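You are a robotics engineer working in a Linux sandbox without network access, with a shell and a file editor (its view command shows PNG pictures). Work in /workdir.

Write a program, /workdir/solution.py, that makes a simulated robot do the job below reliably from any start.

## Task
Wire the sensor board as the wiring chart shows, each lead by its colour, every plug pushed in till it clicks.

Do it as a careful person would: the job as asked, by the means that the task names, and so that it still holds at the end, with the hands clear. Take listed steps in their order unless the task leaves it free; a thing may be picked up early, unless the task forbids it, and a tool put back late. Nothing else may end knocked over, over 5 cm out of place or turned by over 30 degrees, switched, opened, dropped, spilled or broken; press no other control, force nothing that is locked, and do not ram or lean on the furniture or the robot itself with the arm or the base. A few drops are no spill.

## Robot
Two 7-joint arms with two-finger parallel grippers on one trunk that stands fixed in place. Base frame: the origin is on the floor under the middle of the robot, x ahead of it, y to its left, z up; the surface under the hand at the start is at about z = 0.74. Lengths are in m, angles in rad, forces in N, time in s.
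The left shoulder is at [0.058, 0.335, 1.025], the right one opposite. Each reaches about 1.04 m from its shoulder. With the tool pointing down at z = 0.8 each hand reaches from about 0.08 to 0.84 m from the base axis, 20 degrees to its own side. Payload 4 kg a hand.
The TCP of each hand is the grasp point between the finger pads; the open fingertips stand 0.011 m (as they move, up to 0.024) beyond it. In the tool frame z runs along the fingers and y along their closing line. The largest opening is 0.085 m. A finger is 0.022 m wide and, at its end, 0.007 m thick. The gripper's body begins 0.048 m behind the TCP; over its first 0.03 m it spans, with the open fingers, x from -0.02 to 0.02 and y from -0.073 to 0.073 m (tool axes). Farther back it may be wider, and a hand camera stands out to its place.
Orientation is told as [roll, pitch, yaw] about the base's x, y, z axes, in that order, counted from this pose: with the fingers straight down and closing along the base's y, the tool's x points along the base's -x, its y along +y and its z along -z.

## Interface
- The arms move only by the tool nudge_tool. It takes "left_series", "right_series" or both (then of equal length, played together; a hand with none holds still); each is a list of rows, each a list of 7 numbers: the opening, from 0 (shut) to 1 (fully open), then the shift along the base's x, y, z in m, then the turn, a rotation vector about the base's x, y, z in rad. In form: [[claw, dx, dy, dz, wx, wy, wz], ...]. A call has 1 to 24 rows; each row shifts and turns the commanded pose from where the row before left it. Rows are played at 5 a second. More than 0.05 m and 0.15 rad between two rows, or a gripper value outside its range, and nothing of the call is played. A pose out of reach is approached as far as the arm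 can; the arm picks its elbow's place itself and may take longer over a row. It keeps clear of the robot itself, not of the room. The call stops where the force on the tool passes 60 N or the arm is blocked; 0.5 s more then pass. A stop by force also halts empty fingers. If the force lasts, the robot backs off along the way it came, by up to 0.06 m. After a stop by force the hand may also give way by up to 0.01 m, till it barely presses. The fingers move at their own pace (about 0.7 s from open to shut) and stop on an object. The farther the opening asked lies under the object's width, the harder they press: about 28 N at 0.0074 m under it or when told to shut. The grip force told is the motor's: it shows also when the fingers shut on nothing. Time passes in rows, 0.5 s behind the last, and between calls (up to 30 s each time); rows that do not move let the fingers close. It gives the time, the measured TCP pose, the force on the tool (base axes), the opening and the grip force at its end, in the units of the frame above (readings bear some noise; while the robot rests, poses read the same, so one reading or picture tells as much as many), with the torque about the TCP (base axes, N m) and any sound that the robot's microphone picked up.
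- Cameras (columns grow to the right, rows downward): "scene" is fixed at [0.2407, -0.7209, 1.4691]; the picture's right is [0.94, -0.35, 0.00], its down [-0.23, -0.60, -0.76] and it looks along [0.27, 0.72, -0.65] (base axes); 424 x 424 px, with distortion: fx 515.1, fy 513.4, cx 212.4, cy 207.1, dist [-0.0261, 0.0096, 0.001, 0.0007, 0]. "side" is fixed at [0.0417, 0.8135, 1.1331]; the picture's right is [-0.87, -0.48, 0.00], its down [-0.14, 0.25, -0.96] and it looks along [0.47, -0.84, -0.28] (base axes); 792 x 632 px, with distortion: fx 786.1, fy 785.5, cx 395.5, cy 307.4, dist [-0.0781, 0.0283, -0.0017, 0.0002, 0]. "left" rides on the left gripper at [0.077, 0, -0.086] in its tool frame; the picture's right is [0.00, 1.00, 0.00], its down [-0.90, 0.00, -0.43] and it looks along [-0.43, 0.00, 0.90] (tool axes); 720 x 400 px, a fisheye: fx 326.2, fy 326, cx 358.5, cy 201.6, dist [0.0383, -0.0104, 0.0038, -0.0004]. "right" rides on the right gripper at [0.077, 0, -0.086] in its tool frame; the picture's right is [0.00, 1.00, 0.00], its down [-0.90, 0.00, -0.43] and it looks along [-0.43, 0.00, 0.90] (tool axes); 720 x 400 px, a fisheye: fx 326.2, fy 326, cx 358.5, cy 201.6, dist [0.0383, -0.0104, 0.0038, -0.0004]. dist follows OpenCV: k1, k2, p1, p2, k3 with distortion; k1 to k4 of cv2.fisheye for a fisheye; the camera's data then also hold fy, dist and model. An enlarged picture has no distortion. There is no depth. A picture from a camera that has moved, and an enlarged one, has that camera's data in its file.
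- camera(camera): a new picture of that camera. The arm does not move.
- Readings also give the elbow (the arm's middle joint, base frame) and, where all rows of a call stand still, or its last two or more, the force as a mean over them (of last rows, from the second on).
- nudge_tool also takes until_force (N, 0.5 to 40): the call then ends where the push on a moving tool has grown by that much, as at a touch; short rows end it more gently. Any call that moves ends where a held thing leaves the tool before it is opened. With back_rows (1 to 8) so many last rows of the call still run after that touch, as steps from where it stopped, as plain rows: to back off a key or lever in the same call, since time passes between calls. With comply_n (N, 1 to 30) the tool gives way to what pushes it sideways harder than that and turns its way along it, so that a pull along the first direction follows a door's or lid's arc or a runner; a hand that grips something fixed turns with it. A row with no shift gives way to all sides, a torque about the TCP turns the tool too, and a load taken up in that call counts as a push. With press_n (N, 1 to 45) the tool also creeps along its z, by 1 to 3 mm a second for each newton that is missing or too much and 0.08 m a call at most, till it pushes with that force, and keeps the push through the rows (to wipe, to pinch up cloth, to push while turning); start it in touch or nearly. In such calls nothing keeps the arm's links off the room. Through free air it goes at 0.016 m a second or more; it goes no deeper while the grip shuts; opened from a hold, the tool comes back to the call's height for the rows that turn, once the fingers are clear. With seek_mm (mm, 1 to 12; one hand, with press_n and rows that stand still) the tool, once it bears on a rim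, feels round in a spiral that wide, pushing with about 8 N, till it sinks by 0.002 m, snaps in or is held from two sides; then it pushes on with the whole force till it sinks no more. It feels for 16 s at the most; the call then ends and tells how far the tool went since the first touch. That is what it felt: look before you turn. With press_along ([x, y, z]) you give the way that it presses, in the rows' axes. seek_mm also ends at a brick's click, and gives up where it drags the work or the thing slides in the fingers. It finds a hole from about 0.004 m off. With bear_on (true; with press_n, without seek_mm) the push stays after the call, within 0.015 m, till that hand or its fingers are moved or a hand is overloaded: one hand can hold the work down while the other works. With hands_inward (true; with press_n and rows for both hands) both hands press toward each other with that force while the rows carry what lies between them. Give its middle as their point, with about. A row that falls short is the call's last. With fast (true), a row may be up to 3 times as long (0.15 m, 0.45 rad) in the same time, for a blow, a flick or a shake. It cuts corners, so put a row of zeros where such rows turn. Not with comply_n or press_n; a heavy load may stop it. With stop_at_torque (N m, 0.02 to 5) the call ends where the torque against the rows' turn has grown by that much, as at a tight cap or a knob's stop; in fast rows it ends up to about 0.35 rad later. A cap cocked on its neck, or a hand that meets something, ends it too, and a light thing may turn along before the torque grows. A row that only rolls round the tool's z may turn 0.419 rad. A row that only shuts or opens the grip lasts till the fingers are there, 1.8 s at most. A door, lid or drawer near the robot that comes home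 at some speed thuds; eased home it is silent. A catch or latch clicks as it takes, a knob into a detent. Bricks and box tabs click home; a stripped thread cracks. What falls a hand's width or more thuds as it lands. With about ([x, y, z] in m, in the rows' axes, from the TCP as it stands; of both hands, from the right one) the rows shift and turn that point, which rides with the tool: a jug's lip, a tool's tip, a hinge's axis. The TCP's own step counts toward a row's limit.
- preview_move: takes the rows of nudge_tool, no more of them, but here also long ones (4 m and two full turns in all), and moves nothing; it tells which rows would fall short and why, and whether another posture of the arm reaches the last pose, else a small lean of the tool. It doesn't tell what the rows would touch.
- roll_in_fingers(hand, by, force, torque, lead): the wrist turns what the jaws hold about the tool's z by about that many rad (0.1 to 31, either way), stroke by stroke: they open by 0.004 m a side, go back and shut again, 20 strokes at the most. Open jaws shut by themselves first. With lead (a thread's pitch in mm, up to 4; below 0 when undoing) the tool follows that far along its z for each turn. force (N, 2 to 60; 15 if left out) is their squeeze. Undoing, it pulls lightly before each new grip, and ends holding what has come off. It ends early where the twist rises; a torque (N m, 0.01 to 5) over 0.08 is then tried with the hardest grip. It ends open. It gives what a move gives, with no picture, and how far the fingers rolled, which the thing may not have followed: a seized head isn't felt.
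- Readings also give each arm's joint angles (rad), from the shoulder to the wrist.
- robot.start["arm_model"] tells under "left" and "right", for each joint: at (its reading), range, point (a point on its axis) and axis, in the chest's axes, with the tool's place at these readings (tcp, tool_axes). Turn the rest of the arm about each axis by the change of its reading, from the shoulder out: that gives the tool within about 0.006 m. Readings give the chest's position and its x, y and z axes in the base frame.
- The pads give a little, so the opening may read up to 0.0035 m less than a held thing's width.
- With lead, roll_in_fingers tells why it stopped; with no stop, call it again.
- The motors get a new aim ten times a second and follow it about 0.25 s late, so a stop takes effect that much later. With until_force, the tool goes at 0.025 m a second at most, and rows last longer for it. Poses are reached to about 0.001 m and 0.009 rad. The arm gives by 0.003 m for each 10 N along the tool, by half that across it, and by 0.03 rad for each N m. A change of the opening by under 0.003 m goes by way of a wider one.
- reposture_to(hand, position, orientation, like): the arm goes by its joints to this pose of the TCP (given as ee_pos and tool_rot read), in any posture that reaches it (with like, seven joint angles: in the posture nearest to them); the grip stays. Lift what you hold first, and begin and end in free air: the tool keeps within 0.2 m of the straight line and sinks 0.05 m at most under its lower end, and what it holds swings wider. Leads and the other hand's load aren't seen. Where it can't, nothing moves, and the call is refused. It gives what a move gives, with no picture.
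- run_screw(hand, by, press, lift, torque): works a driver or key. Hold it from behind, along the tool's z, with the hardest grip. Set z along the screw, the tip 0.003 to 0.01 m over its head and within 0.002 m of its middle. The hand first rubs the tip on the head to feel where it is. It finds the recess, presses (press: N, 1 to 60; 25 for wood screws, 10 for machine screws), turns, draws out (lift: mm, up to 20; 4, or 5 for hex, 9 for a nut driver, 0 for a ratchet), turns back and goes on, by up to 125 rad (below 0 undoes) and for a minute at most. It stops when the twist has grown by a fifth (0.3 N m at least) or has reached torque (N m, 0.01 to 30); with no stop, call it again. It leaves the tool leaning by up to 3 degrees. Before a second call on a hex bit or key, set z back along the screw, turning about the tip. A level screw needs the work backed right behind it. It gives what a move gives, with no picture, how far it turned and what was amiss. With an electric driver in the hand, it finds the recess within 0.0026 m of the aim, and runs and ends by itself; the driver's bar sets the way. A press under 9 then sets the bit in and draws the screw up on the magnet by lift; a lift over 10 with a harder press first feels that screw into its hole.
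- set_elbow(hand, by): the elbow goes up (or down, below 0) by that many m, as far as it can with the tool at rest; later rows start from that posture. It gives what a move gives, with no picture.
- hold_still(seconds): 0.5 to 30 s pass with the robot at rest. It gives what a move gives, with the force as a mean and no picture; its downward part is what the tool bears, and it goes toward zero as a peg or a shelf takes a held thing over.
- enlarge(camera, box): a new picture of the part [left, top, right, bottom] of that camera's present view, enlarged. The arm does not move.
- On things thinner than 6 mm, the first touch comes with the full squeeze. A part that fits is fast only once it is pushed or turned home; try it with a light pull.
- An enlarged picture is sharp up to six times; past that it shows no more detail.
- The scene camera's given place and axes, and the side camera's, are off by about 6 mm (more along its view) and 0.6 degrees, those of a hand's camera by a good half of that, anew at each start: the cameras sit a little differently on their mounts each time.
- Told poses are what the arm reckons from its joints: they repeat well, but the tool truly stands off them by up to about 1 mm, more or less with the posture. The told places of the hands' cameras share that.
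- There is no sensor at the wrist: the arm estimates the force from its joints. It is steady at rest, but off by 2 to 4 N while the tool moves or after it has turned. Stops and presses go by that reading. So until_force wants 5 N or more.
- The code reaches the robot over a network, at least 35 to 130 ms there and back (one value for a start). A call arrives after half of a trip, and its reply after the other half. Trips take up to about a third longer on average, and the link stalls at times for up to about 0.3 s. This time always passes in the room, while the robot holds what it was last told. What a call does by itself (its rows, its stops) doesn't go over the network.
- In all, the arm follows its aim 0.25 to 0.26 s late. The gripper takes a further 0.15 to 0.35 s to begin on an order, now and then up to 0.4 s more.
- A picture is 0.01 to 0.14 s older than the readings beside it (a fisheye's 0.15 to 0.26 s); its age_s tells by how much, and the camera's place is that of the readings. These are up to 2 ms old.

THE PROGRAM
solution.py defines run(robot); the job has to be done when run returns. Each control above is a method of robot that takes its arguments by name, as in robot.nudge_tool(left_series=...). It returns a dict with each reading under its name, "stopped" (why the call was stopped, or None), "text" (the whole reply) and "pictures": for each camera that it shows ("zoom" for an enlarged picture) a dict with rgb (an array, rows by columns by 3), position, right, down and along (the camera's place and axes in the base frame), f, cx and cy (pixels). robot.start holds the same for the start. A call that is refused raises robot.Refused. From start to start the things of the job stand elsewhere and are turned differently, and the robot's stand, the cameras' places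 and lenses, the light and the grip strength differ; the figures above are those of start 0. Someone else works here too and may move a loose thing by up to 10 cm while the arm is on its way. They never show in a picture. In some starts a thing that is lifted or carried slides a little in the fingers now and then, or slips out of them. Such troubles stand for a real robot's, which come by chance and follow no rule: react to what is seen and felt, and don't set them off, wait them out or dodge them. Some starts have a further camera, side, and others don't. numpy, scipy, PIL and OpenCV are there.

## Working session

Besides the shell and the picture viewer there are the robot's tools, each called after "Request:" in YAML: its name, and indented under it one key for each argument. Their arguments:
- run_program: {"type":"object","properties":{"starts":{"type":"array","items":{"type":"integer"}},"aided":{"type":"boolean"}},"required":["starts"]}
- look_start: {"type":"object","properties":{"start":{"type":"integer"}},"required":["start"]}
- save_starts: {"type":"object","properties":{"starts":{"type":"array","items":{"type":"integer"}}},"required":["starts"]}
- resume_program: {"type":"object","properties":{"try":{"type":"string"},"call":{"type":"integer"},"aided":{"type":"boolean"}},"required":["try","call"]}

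Start 0 reads:
time: 0.0
left_ee_pos: [0.4803, 0.2543, 1.0717]
left_tool_rot: [0.002, -0.001, 0.0]
left_ft_force: [0.0, 0.0, 0.0]
left_ft_torque: [0.0, 0.0, 0.0]
left_opening: 0.0853
left_finger_force: 0.1
left_joint angles: [-0.431, 0.414, -0.927, 1.424, 0.332, 1.464, 2.653]
left_elbow: [0.2059, 0.406, 1.4119]
right_ee_pos: [0.4446, -0.1181, 1.0641]
right_tool_rot: [0.0, -0.002, 0.0]
right_ft_force: [0.0, 0.0, 0.0]
right_ft_torque: [0.0, 0.0, 0.0]
right_opening: 0.0853
right_finger_force: 0.0
right_joint angles: [0.051, 0.386, -0.674, 1.408, 0.241, 1.429, 2.419]
right_elbow: [0.215, -0.329, 1.416]
chest position: [-0.0001, 0.0001, 1.0249]
chest axes: [[1.0, 0.0004, 0.0], [-0.0004, 1.0, 0.0], [0.0, 0.0, 1.0]]
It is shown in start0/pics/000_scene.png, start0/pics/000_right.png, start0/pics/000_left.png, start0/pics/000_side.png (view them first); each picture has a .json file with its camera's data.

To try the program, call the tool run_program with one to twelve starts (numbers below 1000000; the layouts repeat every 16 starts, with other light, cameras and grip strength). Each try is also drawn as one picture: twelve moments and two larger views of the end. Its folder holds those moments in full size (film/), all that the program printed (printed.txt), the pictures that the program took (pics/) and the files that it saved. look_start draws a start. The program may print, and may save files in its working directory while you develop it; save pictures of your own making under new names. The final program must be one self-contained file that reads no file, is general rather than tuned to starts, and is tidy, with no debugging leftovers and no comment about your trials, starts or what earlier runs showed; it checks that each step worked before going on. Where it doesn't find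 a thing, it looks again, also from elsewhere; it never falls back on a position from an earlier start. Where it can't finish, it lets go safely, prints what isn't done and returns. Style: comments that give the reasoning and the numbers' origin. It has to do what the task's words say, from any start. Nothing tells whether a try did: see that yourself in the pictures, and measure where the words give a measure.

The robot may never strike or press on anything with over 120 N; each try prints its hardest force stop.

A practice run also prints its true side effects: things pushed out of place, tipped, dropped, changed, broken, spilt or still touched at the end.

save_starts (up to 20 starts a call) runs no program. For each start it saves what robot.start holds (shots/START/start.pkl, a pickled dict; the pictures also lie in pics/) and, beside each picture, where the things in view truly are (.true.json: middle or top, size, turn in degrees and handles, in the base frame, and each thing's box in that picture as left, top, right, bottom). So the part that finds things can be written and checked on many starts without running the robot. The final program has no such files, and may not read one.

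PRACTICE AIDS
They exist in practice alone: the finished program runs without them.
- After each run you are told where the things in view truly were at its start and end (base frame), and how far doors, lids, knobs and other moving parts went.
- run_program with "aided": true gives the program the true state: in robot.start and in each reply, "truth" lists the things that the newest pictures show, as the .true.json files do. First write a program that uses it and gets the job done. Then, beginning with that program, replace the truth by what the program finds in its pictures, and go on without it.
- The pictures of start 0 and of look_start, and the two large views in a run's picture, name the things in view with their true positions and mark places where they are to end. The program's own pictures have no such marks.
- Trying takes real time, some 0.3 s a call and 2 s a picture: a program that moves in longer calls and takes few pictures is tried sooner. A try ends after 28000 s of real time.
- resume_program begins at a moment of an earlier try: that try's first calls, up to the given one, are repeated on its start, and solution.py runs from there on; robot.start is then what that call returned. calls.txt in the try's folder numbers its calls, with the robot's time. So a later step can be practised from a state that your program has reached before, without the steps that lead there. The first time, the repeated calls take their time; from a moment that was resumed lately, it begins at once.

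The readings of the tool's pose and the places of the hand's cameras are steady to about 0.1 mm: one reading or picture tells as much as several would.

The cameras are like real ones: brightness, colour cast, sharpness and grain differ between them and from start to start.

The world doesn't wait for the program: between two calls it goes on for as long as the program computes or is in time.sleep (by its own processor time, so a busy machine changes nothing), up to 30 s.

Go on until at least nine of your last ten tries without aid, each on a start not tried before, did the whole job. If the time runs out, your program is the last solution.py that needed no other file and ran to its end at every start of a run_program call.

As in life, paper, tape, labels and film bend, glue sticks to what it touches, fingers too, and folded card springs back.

```bash
cd /workdir; ls -laR . | head -50; cat start0/pics/*.json; nproc; free -g; python3 -c "import cv2, scipy, numpy; print(cv2.__version__, scipy.__version__, numpy.__version__)"; pip list 2>/dev/null
```

```text
.:
total 16
drwxr-xr-x  4 agent agent 4096 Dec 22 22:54 .
drwxr-xr-x 22 root  root  4096 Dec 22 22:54 ..
drwxr-xr-x  2 agent agent 4096 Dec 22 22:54 pics
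drwxr-xr-x  3 agent agent 4096 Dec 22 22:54 start0

./pics:
total 8
drwxr-xr-x 2 agent agent 4096 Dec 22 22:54 .
drwxr-xr-x 4 agent agent 4096 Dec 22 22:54 ..

./start0:
total 12
drwxr-xr-x 3 agent agent 4096 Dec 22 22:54 .
drwxr-xr-x 4 agent agent 4096 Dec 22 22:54 ..
drwxr-xr-x 2 agent agent 4096 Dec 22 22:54 pics

./start0/pics:
total 1732
drwxr-xr-x 2 agent agent   4096 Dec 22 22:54 .
drwxr-xr-x 3 agent agent   4096 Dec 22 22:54 ..
-rw-r--r-- 1 agent agent    271 Jan  1  1970 000_left.json
-rw-r--r-- 1 agent agent 418749 Jan  1  1970 000_left.png
-rw-r--r-- 1 agent agent    272 Jan  1  1970 000_right.json
-rw-r--r-- 1 agent agent 364956 Jan  1  1970 000_right.png
-rw-r--r-- 1 agent agent    276 Jan  1  1970 000_scene.json
-rw-r--r-- 1 agent agent 311027 Jan  1  1970 000_scene.png
-rw-r--r-- 1 agent agent    278 Jan  1  1970 000_side.json
-rw-r--r-- 1 agent agent 643691 Jan  1  1970 000_side.png
{"position": [0.404, 0.2552, 1.1576], "right": [0.0001, 1.0, 0.0017], "down": [0.9007, -0.0009, 0.4345], "along": [0.4345, 0.0016, -0.9007], "f": 326.2, "cx": 358.5, "cy": 201.6, "fy": 326.0, "dist": [0.0383, -0.0104, 0.0038, -0.0004], "model": "fisheye", "age_s": 0.214}{"position": [0.3681, -0.1174, 1.1504], "right": [-0.0, 1.0, -0.0004], "down": [0.9013, 0.0002, 0.4332], "along": [0.4332, -0.0003, -0.9013], "f": 326.2, "cx": 358.5, "cy": 201.6, "fy": 326.0, "dist": [0.0383, -0.0104, 0.0038, -0.0004], "model": "fisheye", "age_s": 0.206}{"position": [0.2407, -0.7209, 1.4691], "right": [0.9368, -0.3499, 0.0], "down": [-0.2258, -0.6047, -0.7637], "along": [0.2672, 0.7155, -0.6455], "f": 515.1, "cx": 212.4, "cy": 207.1, "fy": 513.4, "dist": [-0.0261, 0.0096, 0.001, 0.0007, 0], "model": "radial", "age_s": 0.038}{"position": [0.0417, 0.8135, 1.1331], "right": [-0.8746, -0.4849, 0.0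], "down": [-0.1359, 0.2452, -0.9599], "along": [0.4654, -0.8395, -0.2803], "f": 786.1, "cx": 395.5, "cy": 307.4, "fy": 785.5, "dist": [-0.0781, 0.0283, -0.0017, 0.0002, 0], "model": "radial", "age_s": 0.053}2
               total        used        free      shared  buff/cache   available
Mem:               3           0           3           0           0           3
Swap:              0           0           0
4.12.0 1.16.1 2.3.5
```

View /workdir/start0/pics/000_scene.png

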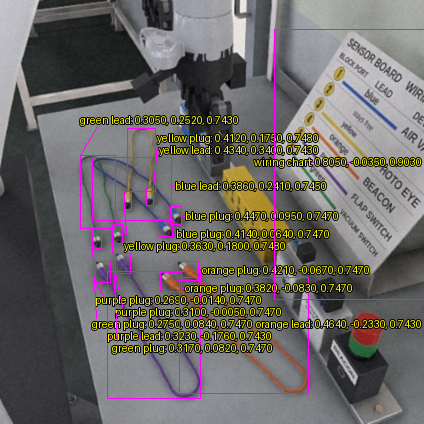

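View /workdir/start0/pics/000_right.png

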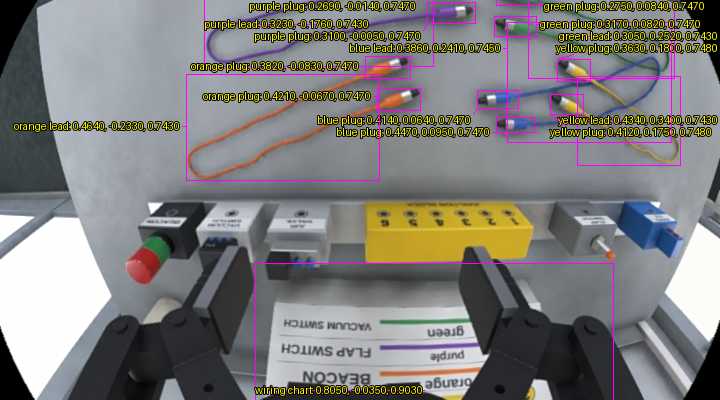

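View /workdir/start0/pics/000_left.png

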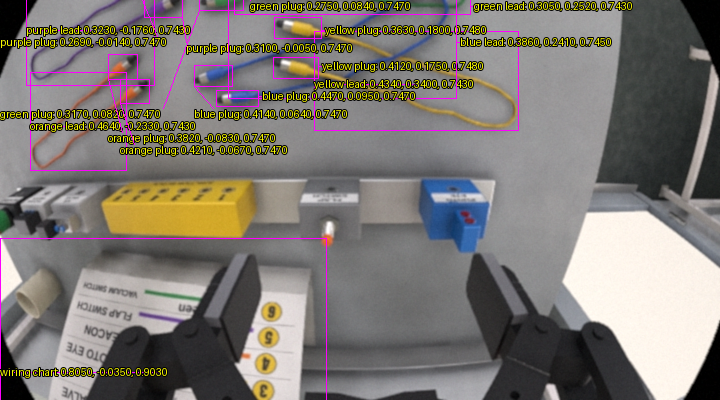

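View /workdir/start0/pics/000_side.png

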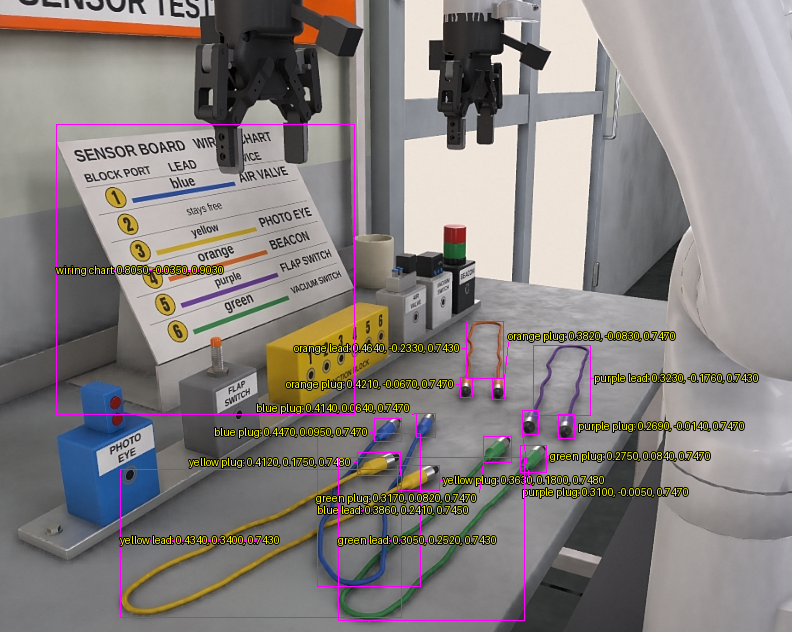

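Request:
save_starts:
  starts: [0,1,2,3,4,5,6,7,8,9,10,11,12,13,14,15]

```text
shots/0: start.pkl, pics/000_scene.true.json, pics/000_right.true.json, pics/000_left.true.json, pics/000_side.true.json
shots/1: start.pkl, pics/000_scene.true.json, pics/000_right.true.json, pics/000_left.true.json, pics/000_side.true.json
shots/2: start.pkl, pics/000_scene.true.json, pics/000_right.true.json, pics/000_left.true.json, pics/000_side.true.json
shots/3: start.pkl, pics/000_scene.true.json, pics/000_right.true.json, pics/000_left.true.json, pics/000_side.true.json
shots/4: start.pkl, pics/000_scene.true.json, pics/000_right.true.json, pics/000_left.true.json, pics/000_side.true.json
shots/5: start.pkl, pics/000_scene.true.json, pics/000_right.true.json, pics/000_left.true.json, pics/000_side.true.json
shots/6: start.pkl, pics/000_scene.true.json, pics/000_right.true.json, pics/000_left.true.json, pics/000_side.true.json
shots/7: start.pkl, pics/000_scene.true.json, pics/000_right.true.json, pics/000_left.true.json, pics/000_side.true.json
shots/8: start.pkl, pics/000_scene.true.json, pics/000_right.true.json, pics/000_left.true.json, pics/000_side.true.json
shots/9: start.pkl, pics/000_scene.true.json, pics/000_right.true.json, pics/000_left.true.json, pics/000_side.true.json
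shots/10: start.pkl, pics/000_scene.true.json, pics/000_right.true.json, pics/000_left.true.json, pics/000_side.true.json
shots/11: start.pkl, pics/000_scene.true.json, pics/000_right.true.json, pics/000_left.true.json, pics/000_side.true.json
shots/12: start.pkl, pics/000_scene.true.json, pics/000_right.true.json, pics/000_left.true.json, pics/000_side.true.json
shots/13: start.pkl, pics/000_scene.true.json, pics/000_right.true.json, pics/000_left.true.json, pics/000_side.true.json
shots/14: start.pkl, pics/000_scene.true.json, pics/000_right.true.json, pics/000_left.true.json, pics/000_side.true.json
shots/15: start.pkl, pics/000_scene.true.json, pics/000_right.true.json, pics/000_left.true.json, pics/000_side.true.json
```

```bash
cd /workdir; ls -R shots/0; cat shots/0/pics/000_side.true.json; python3 -c "
import pickle, pprint
s=pickle.load(open('shots/0/start.pkl','rb'))
for k,v in s.items():
    if k=='pictures':
        for c,p in v.items(): print(c,{a:(b if a!='rgb' else b.shape) for a,b in p.items()})
    else: print(k, type(v), v)
"
```

```text
shots/0:
pics
start.pkl

shots/0/pics:
000_left.json
000_left.png
000_left.true.json
000_right.json
000_right.png
000_right.true.json
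000_scene.json
000_scene.png
000_scene.true.json
000_side.json
000_side.png
000_side.true.json
{"time_s": 0.0, "things": [{"name": "yellow lead", "centre": [0.434, 0.34, 0.743], "corners": [[0.37, 0.205, 0.748], [0.419, 0.2, 0.749], [0.481, 0.461, 0.742], [0.453, 0.467, 0.742]], "top_z": 0.749, "box": [120, 469, 401, 617]}, {"name": "yellow plug", "centre": [0.363, 0.18, 0.748], "size": [0.015, 0.015, 0.055], "yaw": -178.0, "tilt": 90, "foot_top_z": [0.74, 0.755], "box": [397, 465, 439, 490]}, {"name": "yellow plug", "centre": [0.412, 0.175, 0.748], "size": [0.015, 0.015, 0.055], "yaw": -160.0, "tilt": 89, "foot_top_z": [0.739, 0.756], "box": [357, 452, 400, 475]}, {"name": "purple lead", "centre": [0.323, -0.176, 0.743], "corners": [[0.274, -0.039, 0.747], [0.328, -0.305, 0.742], [0.363, -0.299, 0.742], [0.315, -0.03, 0.747]], "top_z": 0.747, "box": [533, 345, 590, 415]}, {"name": "purple plug", "centre": [0.269, -0.014, 0.747], "size": [0.015, 0.015, 0.055], "yaw": -169.0, "tilt": 90, "foot_top_z": [0.74, 0.755], "box": [558, 414, 574, 438]}, {"name": "purple plug", "centre": [0.31, -0.005, 0.747], "size": [0.015, 0.015, 0.055], "yaw": -169.0, "tilt": 90, "foot_top_z": [0.74, 0.755], "box": [522, 410, 538, 434]}, {"name": "blue lead", "centre": [0.386, 0.241, 0.745], "corners": [[0.317, 0.347, 0.747], [0.409, 0.089, 0.747], [0.445, 0.121, 0.747], [0.346, 0.36, 0.746]], "top_z": 0.748, "box": [317, 433, 420, 586]}, {"name": "blue plug", "centre": [0.414, 0.064, 0.747], "size": [0.015, 0.015, 0.055], "yaw": 12.0, "tilt": 90, "foot_top_z": [0.739, 0.756], "box": [416, 413, 435, 437]}, {"name": "blue plug", "centre": [0.447, 0.095, 0.747], "size": [0.015, 0.015, 0.055], "yaw": 4.0, "tilt": 90, "foot_top_z": [0.739, 0.756], "box": [374, 418, 401, 441]}, {"name": "green lead",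 "centre": [0.305, 0.252, 0.743], "corners": [[0.276, 0.109, 0.747], [0.318, 0.107, 0.747], [0.326, 0.381, 0.742], [0.295, 0.383, 0.742]], "top_z": 0.747, "box": [338, 457, 524, 620]}, {"name": "green plug", "centre": [0.275, 0.084, 0.747], "size": [0.015, 0.015, 0.055], "yaw": 177.0, "tilt": 90, "foot_top_z": [0.74, 0.755], "box": [520, 445, 546, 472]}, {"name": "green plug", "centre": [0.317, 0.082, 0.747], "size": [0.015, 0.015, 0.055], "yaw": 177.0, "tilt": 90, "foot_top_z": [0.74, 0.755], "box": [483, 436, 511, 462]}, {"name": "orange lead", "centre": [0.464, -0.233, 0.743], "corners": [[0.392, -0.106, 0.747], [0.492, -0.359, 0.742], [0.525, -0.347, 0.742], [0.431, -0.091, 0.747]], "top_z": 0.747, "box": [466, 321, 503, 378]}, {"name": "orange plug", "centre": [0.382, -0.083, 0.747], "size": [0.015, 0.015, 0.055], "yaw": -159.0, "tilt": 90, "foot_top_z": [0.74, 0.755], "box": [492, 378, 504, 399]}, {"name": "orange plug", "centre": [0.421, -0.067, 0.747], "size": [0.015, 0.015, 0.055], "yaw": -159.0, "tilt": 90, "foot_top_z": [0.74, 0.755], "box": [460, 377, 472, 397]}, {"name": "wiring chart", "centre": [0.805, -0.035, 0.903], "size": [0.42, 0.193, 0.325], "yaw": -92.0, "tilt": 0, "foot_top_z": [0.74, 1.065], "box": [56, 124, 354, 414]}]}stopped <class 'NoneType'> None
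text <class 'str'> time: 0.0
left_ee_pos: [0.4803, 0.2543, 1.0717]
left_tool_rot: [0.002, -0.001, 0.0]
left_ft_force: [0.0, 0.0, 0.0]
left_ft_torque: [0.0, 0.0, 0.0]
left_opening: 0.0853
left_finger_force: 0.1
left_joint angles: [-0.431, 0.414, -0.927, 1.424, 0.332, 1.464, 2.653]
left_elbow: [0.2059, 0.406, 1.4119]
right_ee_pos: [0.4446, -0.1181, 1.0641]
right_tool_rot: [0.0, -0.002, 0.0]
right_ft_force: [0.0, 0.0, 0.0]
right_ft_torque: [0.0, 0.0, 0.0]
right_opening: 0.0853
right_finger_force: 0.0
right_joint angles: [0.051, 0.386, -0.674, 1.408, 0.241, 1.429, 2.419]
right_elbow: [0.215, -0.329, 1.416]
chest position: [-0.0001, 0.0001, 1.0249]
chest axes: [[1.0, 0.0004, 0.0], [-0.0004, 1.0, 0.0], [0.0, 0.0, 1.0]]
time <class 'float'> 0.0
left_ee_pos <class 'list'> [0.4803, 0.2543, 1.0717]
left_tool_rot <class 'list'> [0.002, -0.001, 0.0]
left_ft_force <class 'list'> [0.0, 0.0, 0.0]
left_ft_torque <class 'list'> [0.0, 0.0, 0.0]
left_opening <class 'float'> 0.0853
left_finger_force <class 'float'> 0.1
left_joint angles <class 'list'> [-0.431, 0.414, -0.927, 1.424, 0.332, 1.464, 2.653]
left_elbow <class 'list'> [0.2059, 0.406, 1.4119]
right_ee_pos <class 'list'> [0.4446, -0.1181, 1.0641]
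right_tool_rot <class 'list'> [0.0, -0.002, 0.0]
right_ft_force <class 'list'> [0.0, 0.0, 0.0]
right_ft_torque <class 'list'> [0.0, 0.0, 0.0]
right_opening <class 'float'> 0.0853
right_finger_force <class 'float'> 0.0
right_joint angles <class 'list'> [0.051, 0.386, -0.674, 1.408, 0.241, 1.429, 2.419]
right_elbow <class 'list'> [0.215, -0.329, 1.416]
chest position <class 'list'> [-0.0001, 0.0001, 1.0249]
chest axes <class 'list'> [[1.0, 0.0004, 0.0], [-0.0004, 1.0, 0.0], [0.0, 0.0, 1.0]]
scene {'position': array([ 0.2407, -0.7209,  1.4691]), 'right': array([ 0.9368, -0.3499,  0.    ]), 'down': array([-0.2258, -0.6047, -0.7637]), 'along': array([ 0.2672,  0.7155, -0.6455]), 'f': 515.1, 'cx': 212.4, 'cy': 207.1, 'fy': 513.4, 'dist': array([-0.0261,  0.0096,  0.001 ,  0.0007,  0.    ]), 'model': 'radial', 'age_s': 0.038, 'rgb': (424, 424, 3)}
right {'position': array([ 0.3681, -0.1174,  1.1504]), 'right': array([-0.e+00,  1.e+00, -4.e-04]), 'down': array([9.013e-01, 2.000e-04, 4.332e-01]), 'along': array([ 4.332e-01, -3.000e-04, -9.013e-01]), 'f': 326.2, 'cx': 358.5, 'cy': 201.6, 'fy': 326.0, 'dist': array([ 0.0383, -0.0104,  0.0038, -0.0004]), 'model': 'fisheye', 'age_s': 0.206, 'rgb': (400, 720, 3)}
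left {'position': array([0.404 , 0.2552, 1.1576]), 'right': array([1.0e-04, 1.0e+00, 1.7e-03]), 'down': array([ 9.007e-01, -9.000e-04,  4.345e-01]), 'along': array([ 0.4345,  0.0016, -0.9007]), 'f': 326.2, 'cx': 358.5, 'cy': 201.6, 'fy': 326.0, 'dist': array([ 0.0383, -0.0104,  0.0038, -0.0004]), 'model': 'fisheye', 'age_s': 0.214, 'rgb': (400, 720, 3)}
side {'position': array([0.0417, 0.8135, 1.1331]), 'right': array([-0.8746, -0.4849,  0.    ]), 'down': array([-0.1359,  0.2452, -0.9599]), 'along': array([ 0.4654, -0.8395, -0.2803]), 'f': 786.1, 'cx': 395.5, 'cy': 307.4, 'fy': 785.5, 'dist': array([-0.0781,  0.0283, -0.0017,  0.0002,  0.    ]), 'model': 'radial', 'age_s': 0.053, 'rgb': (632, 792, 3)}
arm_model <class 'dict'> {'left': {'at': [-0.43145, 0.41417, -0.92677, 1.42401, 0.33214, 1.46398, 2.65307], 'range': [[-3.05433, 3.05433], [-2.19911, 2.19911], [-3.05433, 3.05433], [0.03491, 2.53073], [-3.05433, 3.05433], [-2.04204, 2.04204], [-3.05433, 3.05433]], 'point': [[0.06, 0.33, -0.1284], [0.0578, 0.3349, 0.0], [0.132, 0.3761, 0.1926], [0.2062, 0.4061, 0.3872], [0.3867, 0.3034, 0.3674], [0.4796, 0.2538, 0.3563], [0.48, 0.2539, 0.1888]], 'axis': [[0.0, 0.0, -1.0], [-0.4182, 0.9083, 0.0], [0.3655, 0.1683, 0.9155], [0.4139, 0.8515, -0.3218], [0.8782, -0.4666, -0.105], [0.4694, 0.883, 0.0025], [0.0026, 0.0015, -1.0]], 'slides': [False, False, False, False, False, False, False], 'tcp': [0.4803, 0.2541, 0.0468], 'tool_axes': [[-1.0, 0.0002, -0.0026], [0.0002, 1.0, 0.0015], [0.0026, 0.0015, -1.0]]}, 'right': {'at': [0.05061, 0.38624, -0.6744, 1.40813, 0.24086, 1.4296, 2.41903], 'range': [[-3.05433, 3.05433], [-2.19911, 2.19911], [-3.05433, 3.05433], [0.03491, 2.53073], [-3.05433, 3.05433], [-2.04204, 2.04204], [-3.05433, 3.05433]], 'point': [[0.06, -0.33, -0.1284], [0.0603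, -0.3354, 0.0], [0.1397, -0.3377, 0.1949], [0.215, -0.3289, 0.3913], [0.3659, -0.1877, 0.3635], [0.4444, -0.1182, 0.3487], [0.4445, -0.1182, 0.1812]], 'axis': [[0.0, 0.0, 1.0], [-0.0506, 0.9987, 0.0], [-0.3762, -0.0191, -0.9263], [-0.6172, 0.7509, 0.2352], [-0.7429, -0.6546, 0.1403], [-0.6612, 0.7502, -0.0011], [-0.0011, 0.0005, 1.0]], 'slides': [False, False, False, False, False, False, False], 'tcp': [0.4446, -0.1183, 0.0391], 'tool_axes': [[-1.0, 0.0001, -0.0011], [0.0001, 1.0, -0.0005], [0.0011, -0.0005, -1.0]]}}
```

```bash
cd /workdir; mkdir -p dev tmp; cat > dev/mont.py <<'E'
import pickle, numpy as np, cv2, sys
def load(i): return pickle.load(open(f'/workdir/shots/{i}/start.pkl','rb'))
for i in range(16):
    s=load(i)
    print(i, {c:(p['rgb'].shape[:2], np.round(p['position'],2).tolist(), p['f']) for c,p in s['pictures'].items()}, s['left_ee_pos'], s['right_ee_pos'], s['left_tool_rot'], s['chest position'])
for g in range(4):
    ims=[]
    for i in range(4*g,4*g+4):
        p=load(i)['pictures']['side']['rgb']
        ims.append(cv2.resize(p,(792,632)))
    m=np.vstack([np.hstack(ims[:2]),np.hstack(ims[2:])])
    cv2.imwrite(f'/workdir/tmp/side{g}.png',m[...,::-1])
E
python3 dev/mont.py
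```

```text
0 {'scene': ((424, 424), [0.24, -0.72, 1.47], 515.1), 'right': ((400, 720), [0.37, -0.12, 1.15], 326.2), 'left': ((400, 720), [0.4, 0.26, 1.16], 326.2), 'side': ((632, 792), [0.04, 0.81, 1.13], 786.1)} [0.4803, 0.2543, 1.0717] [0.4446, -0.1181, 1.0641] [0.002, -0.001, 0.0] [-0.0001, 0.0001, 1.0249]
1 {'scene': ((424, 424), [0.65, -0.68, 1.63], 391.0), 'right': ((400, 720), [0.32, -0.23, 1.18], 326.2), 'left': ((400, 720), [0.43, 0.2, 1.13], 326.2), 'side': ((632, 792), [-0.03, -0.76, 1.26], 794.5)} [0.5057, 0.201, 1.0456] [0.4018, -0.2245, 1.0951] [0.0, -0.002, 0.002] [-0.0001, 0.0002, 1.0246]
2 {'scene': ((424, 424), [0.41, -0.61, 1.6], 406.9), 'right': ((400, 720), [0.36, -0.15, 1.21], 326.2), 'left': ((400, 720), [0.33, 0.21, 1.2], 326.2), 'side': ((632, 792), [0.01, 0.67, 1.26], 670.0)} [0.4084, 0.2122, 1.117] [0.4348, -0.149, 1.1278] [0.0, -0.002, 0.002] [0.0, -0.0, 1.0248]
3 {'scene': ((424, 424), [0.13, -1.04, 1.63], 562.1), 'right': ((400, 720), [0.36, -0.13, 1.13], 326.2), 'left': ((400, 720), [0.34, 0.19, 1.18], 326.2), 'side': ((632, 792), [0.16, 0.87, 1.08], 741.9)} [0.416, 0.1949, 1.0948] [0.4399, -0.1338, 1.0469] [0.0, 0.002, 0.002] [0.0001, 0.0, 1.0247]
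4 {'scene': ((424, 424), [0.24, -0.94, 1.69], 562.1), 'right': ((400, 720), [0.29, -0.06, 1.22], 326.2), 'left': ((400, 720), [0.37, 0.3, 1.2], 326.2), 'side': ((632, 792), [0.06, 0.85, 1.14], 781.3)} [0.453, 0.2992, 1.1112] [0.3714, -0.0575, 1.1297] [0.002, 0.0, -0.002] [0.0, 0.0, 1.0249]
5 {'scene': ((424, 424), [0.48, 0.66, 1.55], 341.3), 'right': ((400, 720), [0.44, -0.18, 1.11], 326.2), 'left': ((400, 720), [0.34, 0.19, 1.2], 326.2), 'side': ((632, 792), [-0.2, -1.4, 1.46], 804.1)} [0.4182, 0.1908, 1.1114] [0.5131, -0.1784, 1.0234] [0.0, 0.0, 0.0] [-0.0001, -0.0001, 1.0249]
6 {'scene': ((424, 424), [0.24, -0.76, 1.39], 416.2), 'right': ((400, 720), [0.37, -0.13, 1.13], 326.2), 'left': ((400, 720), [0.41, 0.24, 1.15], 326.2), 'side': ((632, 792), [0.08, 0.81, 1.13], 728.8)} [0.4892, 0.2376, 1.0673] [0.442, -0.1269, 1.0413] [0.0, 0.0, 0.002] [-0.0002, 0.0002, 1.0247]
7 {'scene': ((424, 424), [0.23, 0.78, 1.43], 404.5), 'right': ((400, 720), [0.37, -0.12, 1.16], 326.2), 'left': ((400, 720), [0.46, 0.34, 1.11], 326.2), 'side': ((632, 792), [0.09, -0.75, 1.21], 763.8)} [0.5355, 0.3398, 1.0238] [0.4432, -0.1214, 1.0713] [0.0, 0.0, 0.0] [-0.0001, -0.0001, 1.0248]
8 {'scene': ((424, 424), [0.81, -0.54, 1.65], 377.9), 'right': ((400, 720), [0.35, -0.18, 1.21], 326.2), 'left': ((400, 720), [0.43, 0.2, 1.12], 326.2), 'side': ((632, 792), [0.19, -0.82, 1.28], 665.0)} [0.5057, 0.1984, 1.0297] [0.425, -0.1757, 1.1252] [0.0, 0.0, 0.0] [-0.0001, -0.0001, 1.0249]
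9 {'scene': ((424, 424), [0.09, -0.67, 1.48], 378.5), 'right': ((400, 720), [0.37, -0.11, 1.19], 326.2), 'left': ((400, 720), [0.38, 0.29, 1.19], 326.2), 'side': ((632, 792), [0.27, 0.89, 1.08], 802.0)} [0.4579, 0.2924, 1.0994] [0.4477, -0.1052, 1.0992] [0.0, 0.001, 0.0] [-0.0001, -0.0, 1.0248]
10 {'scene': ((424, 424), [0.67, 0.95, 1.8], 530.4), 'right': ((400, 720), [0.46, -0.09, 1.11], 326.2), 'left': ((400, 720), [0.37, 0.31, 1.19], 326.2), 'side': ((632, 792), [-0.06, 0.78, 1.08], 789.9)} [0.4449, 0.3135, 1.1037] [0.5354, -0.093, 1.0219] [-0.002, -0.002, 0.004] [0.0001, 0.0001, 1.0245]
11 {'scene': ((424, 424), [0.25, -0.69, 1.57], 443.0), 'right': ((400, 720), [0.35, -0.18, 1.21], 326.2), 'left': ((400, 720), [0.34, 0.19, 1.21], 326.2), 'side': ((632, 792), [-0.03, 0.73, 1.13], 804.1)} [0.4204, 0.1864, 1.1214] [0.4245, -0.1781, 1.1223] [0.002, 0.0, -0.002] [0.0, 0.0001, 1.0249]
12 {'scene': ((424, 424), [0.15, -0.67, 1.57], 373.5), 'right': ((400, 720), [0.35, -0.18, 1.2], 326.2), 'left': ((400, 720), [0.36, 0.13, 1.16], 326.2), 'side': ((632, 792), [0.11, 0.8, 1.1], 731.4)} [0.4399, 0.1341, 1.0753] [0.4237, -0.1782, 1.1157] [0.0, 0.0, -0.002] [-0.0, 0.0001, 1.025]
13 {'scene': ((424, 424), [0.29, 0.68, 1.46], 419.9), 'right': ((400, 720), [0.4, -0.26, 1.16], 326.2), 'left': ((400, 720), [0.36, 0.15, 1.16], 326.2), 'side': ((632, 792), [0.09, -0.85, 1.21], 777.8)} [0.4346, 0.1485, 1.0759] [0.4789, -0.2575, 1.078] [0.0, 0.0, 0.0] [-0.0, -0.0, 1.0248]
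14 {'scene': ((424, 424), [0.12, -0.78, 1.39], 439.0), 'right': ((400, 720), [0.35, -0.16, 1.15], 326.2), 'left': ((400, 720), [0.35, 0.16, 1.14], 326.2), 'side': ((632, 792), [0.01, 0.75, 1.1], 804.1)} [0.4325, 0.1568, 1.0567] [0.431, -0.1616, 1.063] [-0.001, -0.001, 0.002] [-0.0, 0.0002, 1.0247]
15 {'scene': ((424, 424), [0.01, -0.69, 1.45], 344.5), 'right': ((400, 720), [0.34, -0.19, 1.2], 326.2), 'left': ((400, 720), [0.36, 0.13, 1.13], 326.2), 'side': ((632, 792), [0.13, 0.67, 1.26], 702.5)} [0.4399, 0.1328, 1.0487] [0.4189, -0.1893, 1.1143] [0.0, 0.0, 0.0] [0.0001, -0.0, 1.0247]
```

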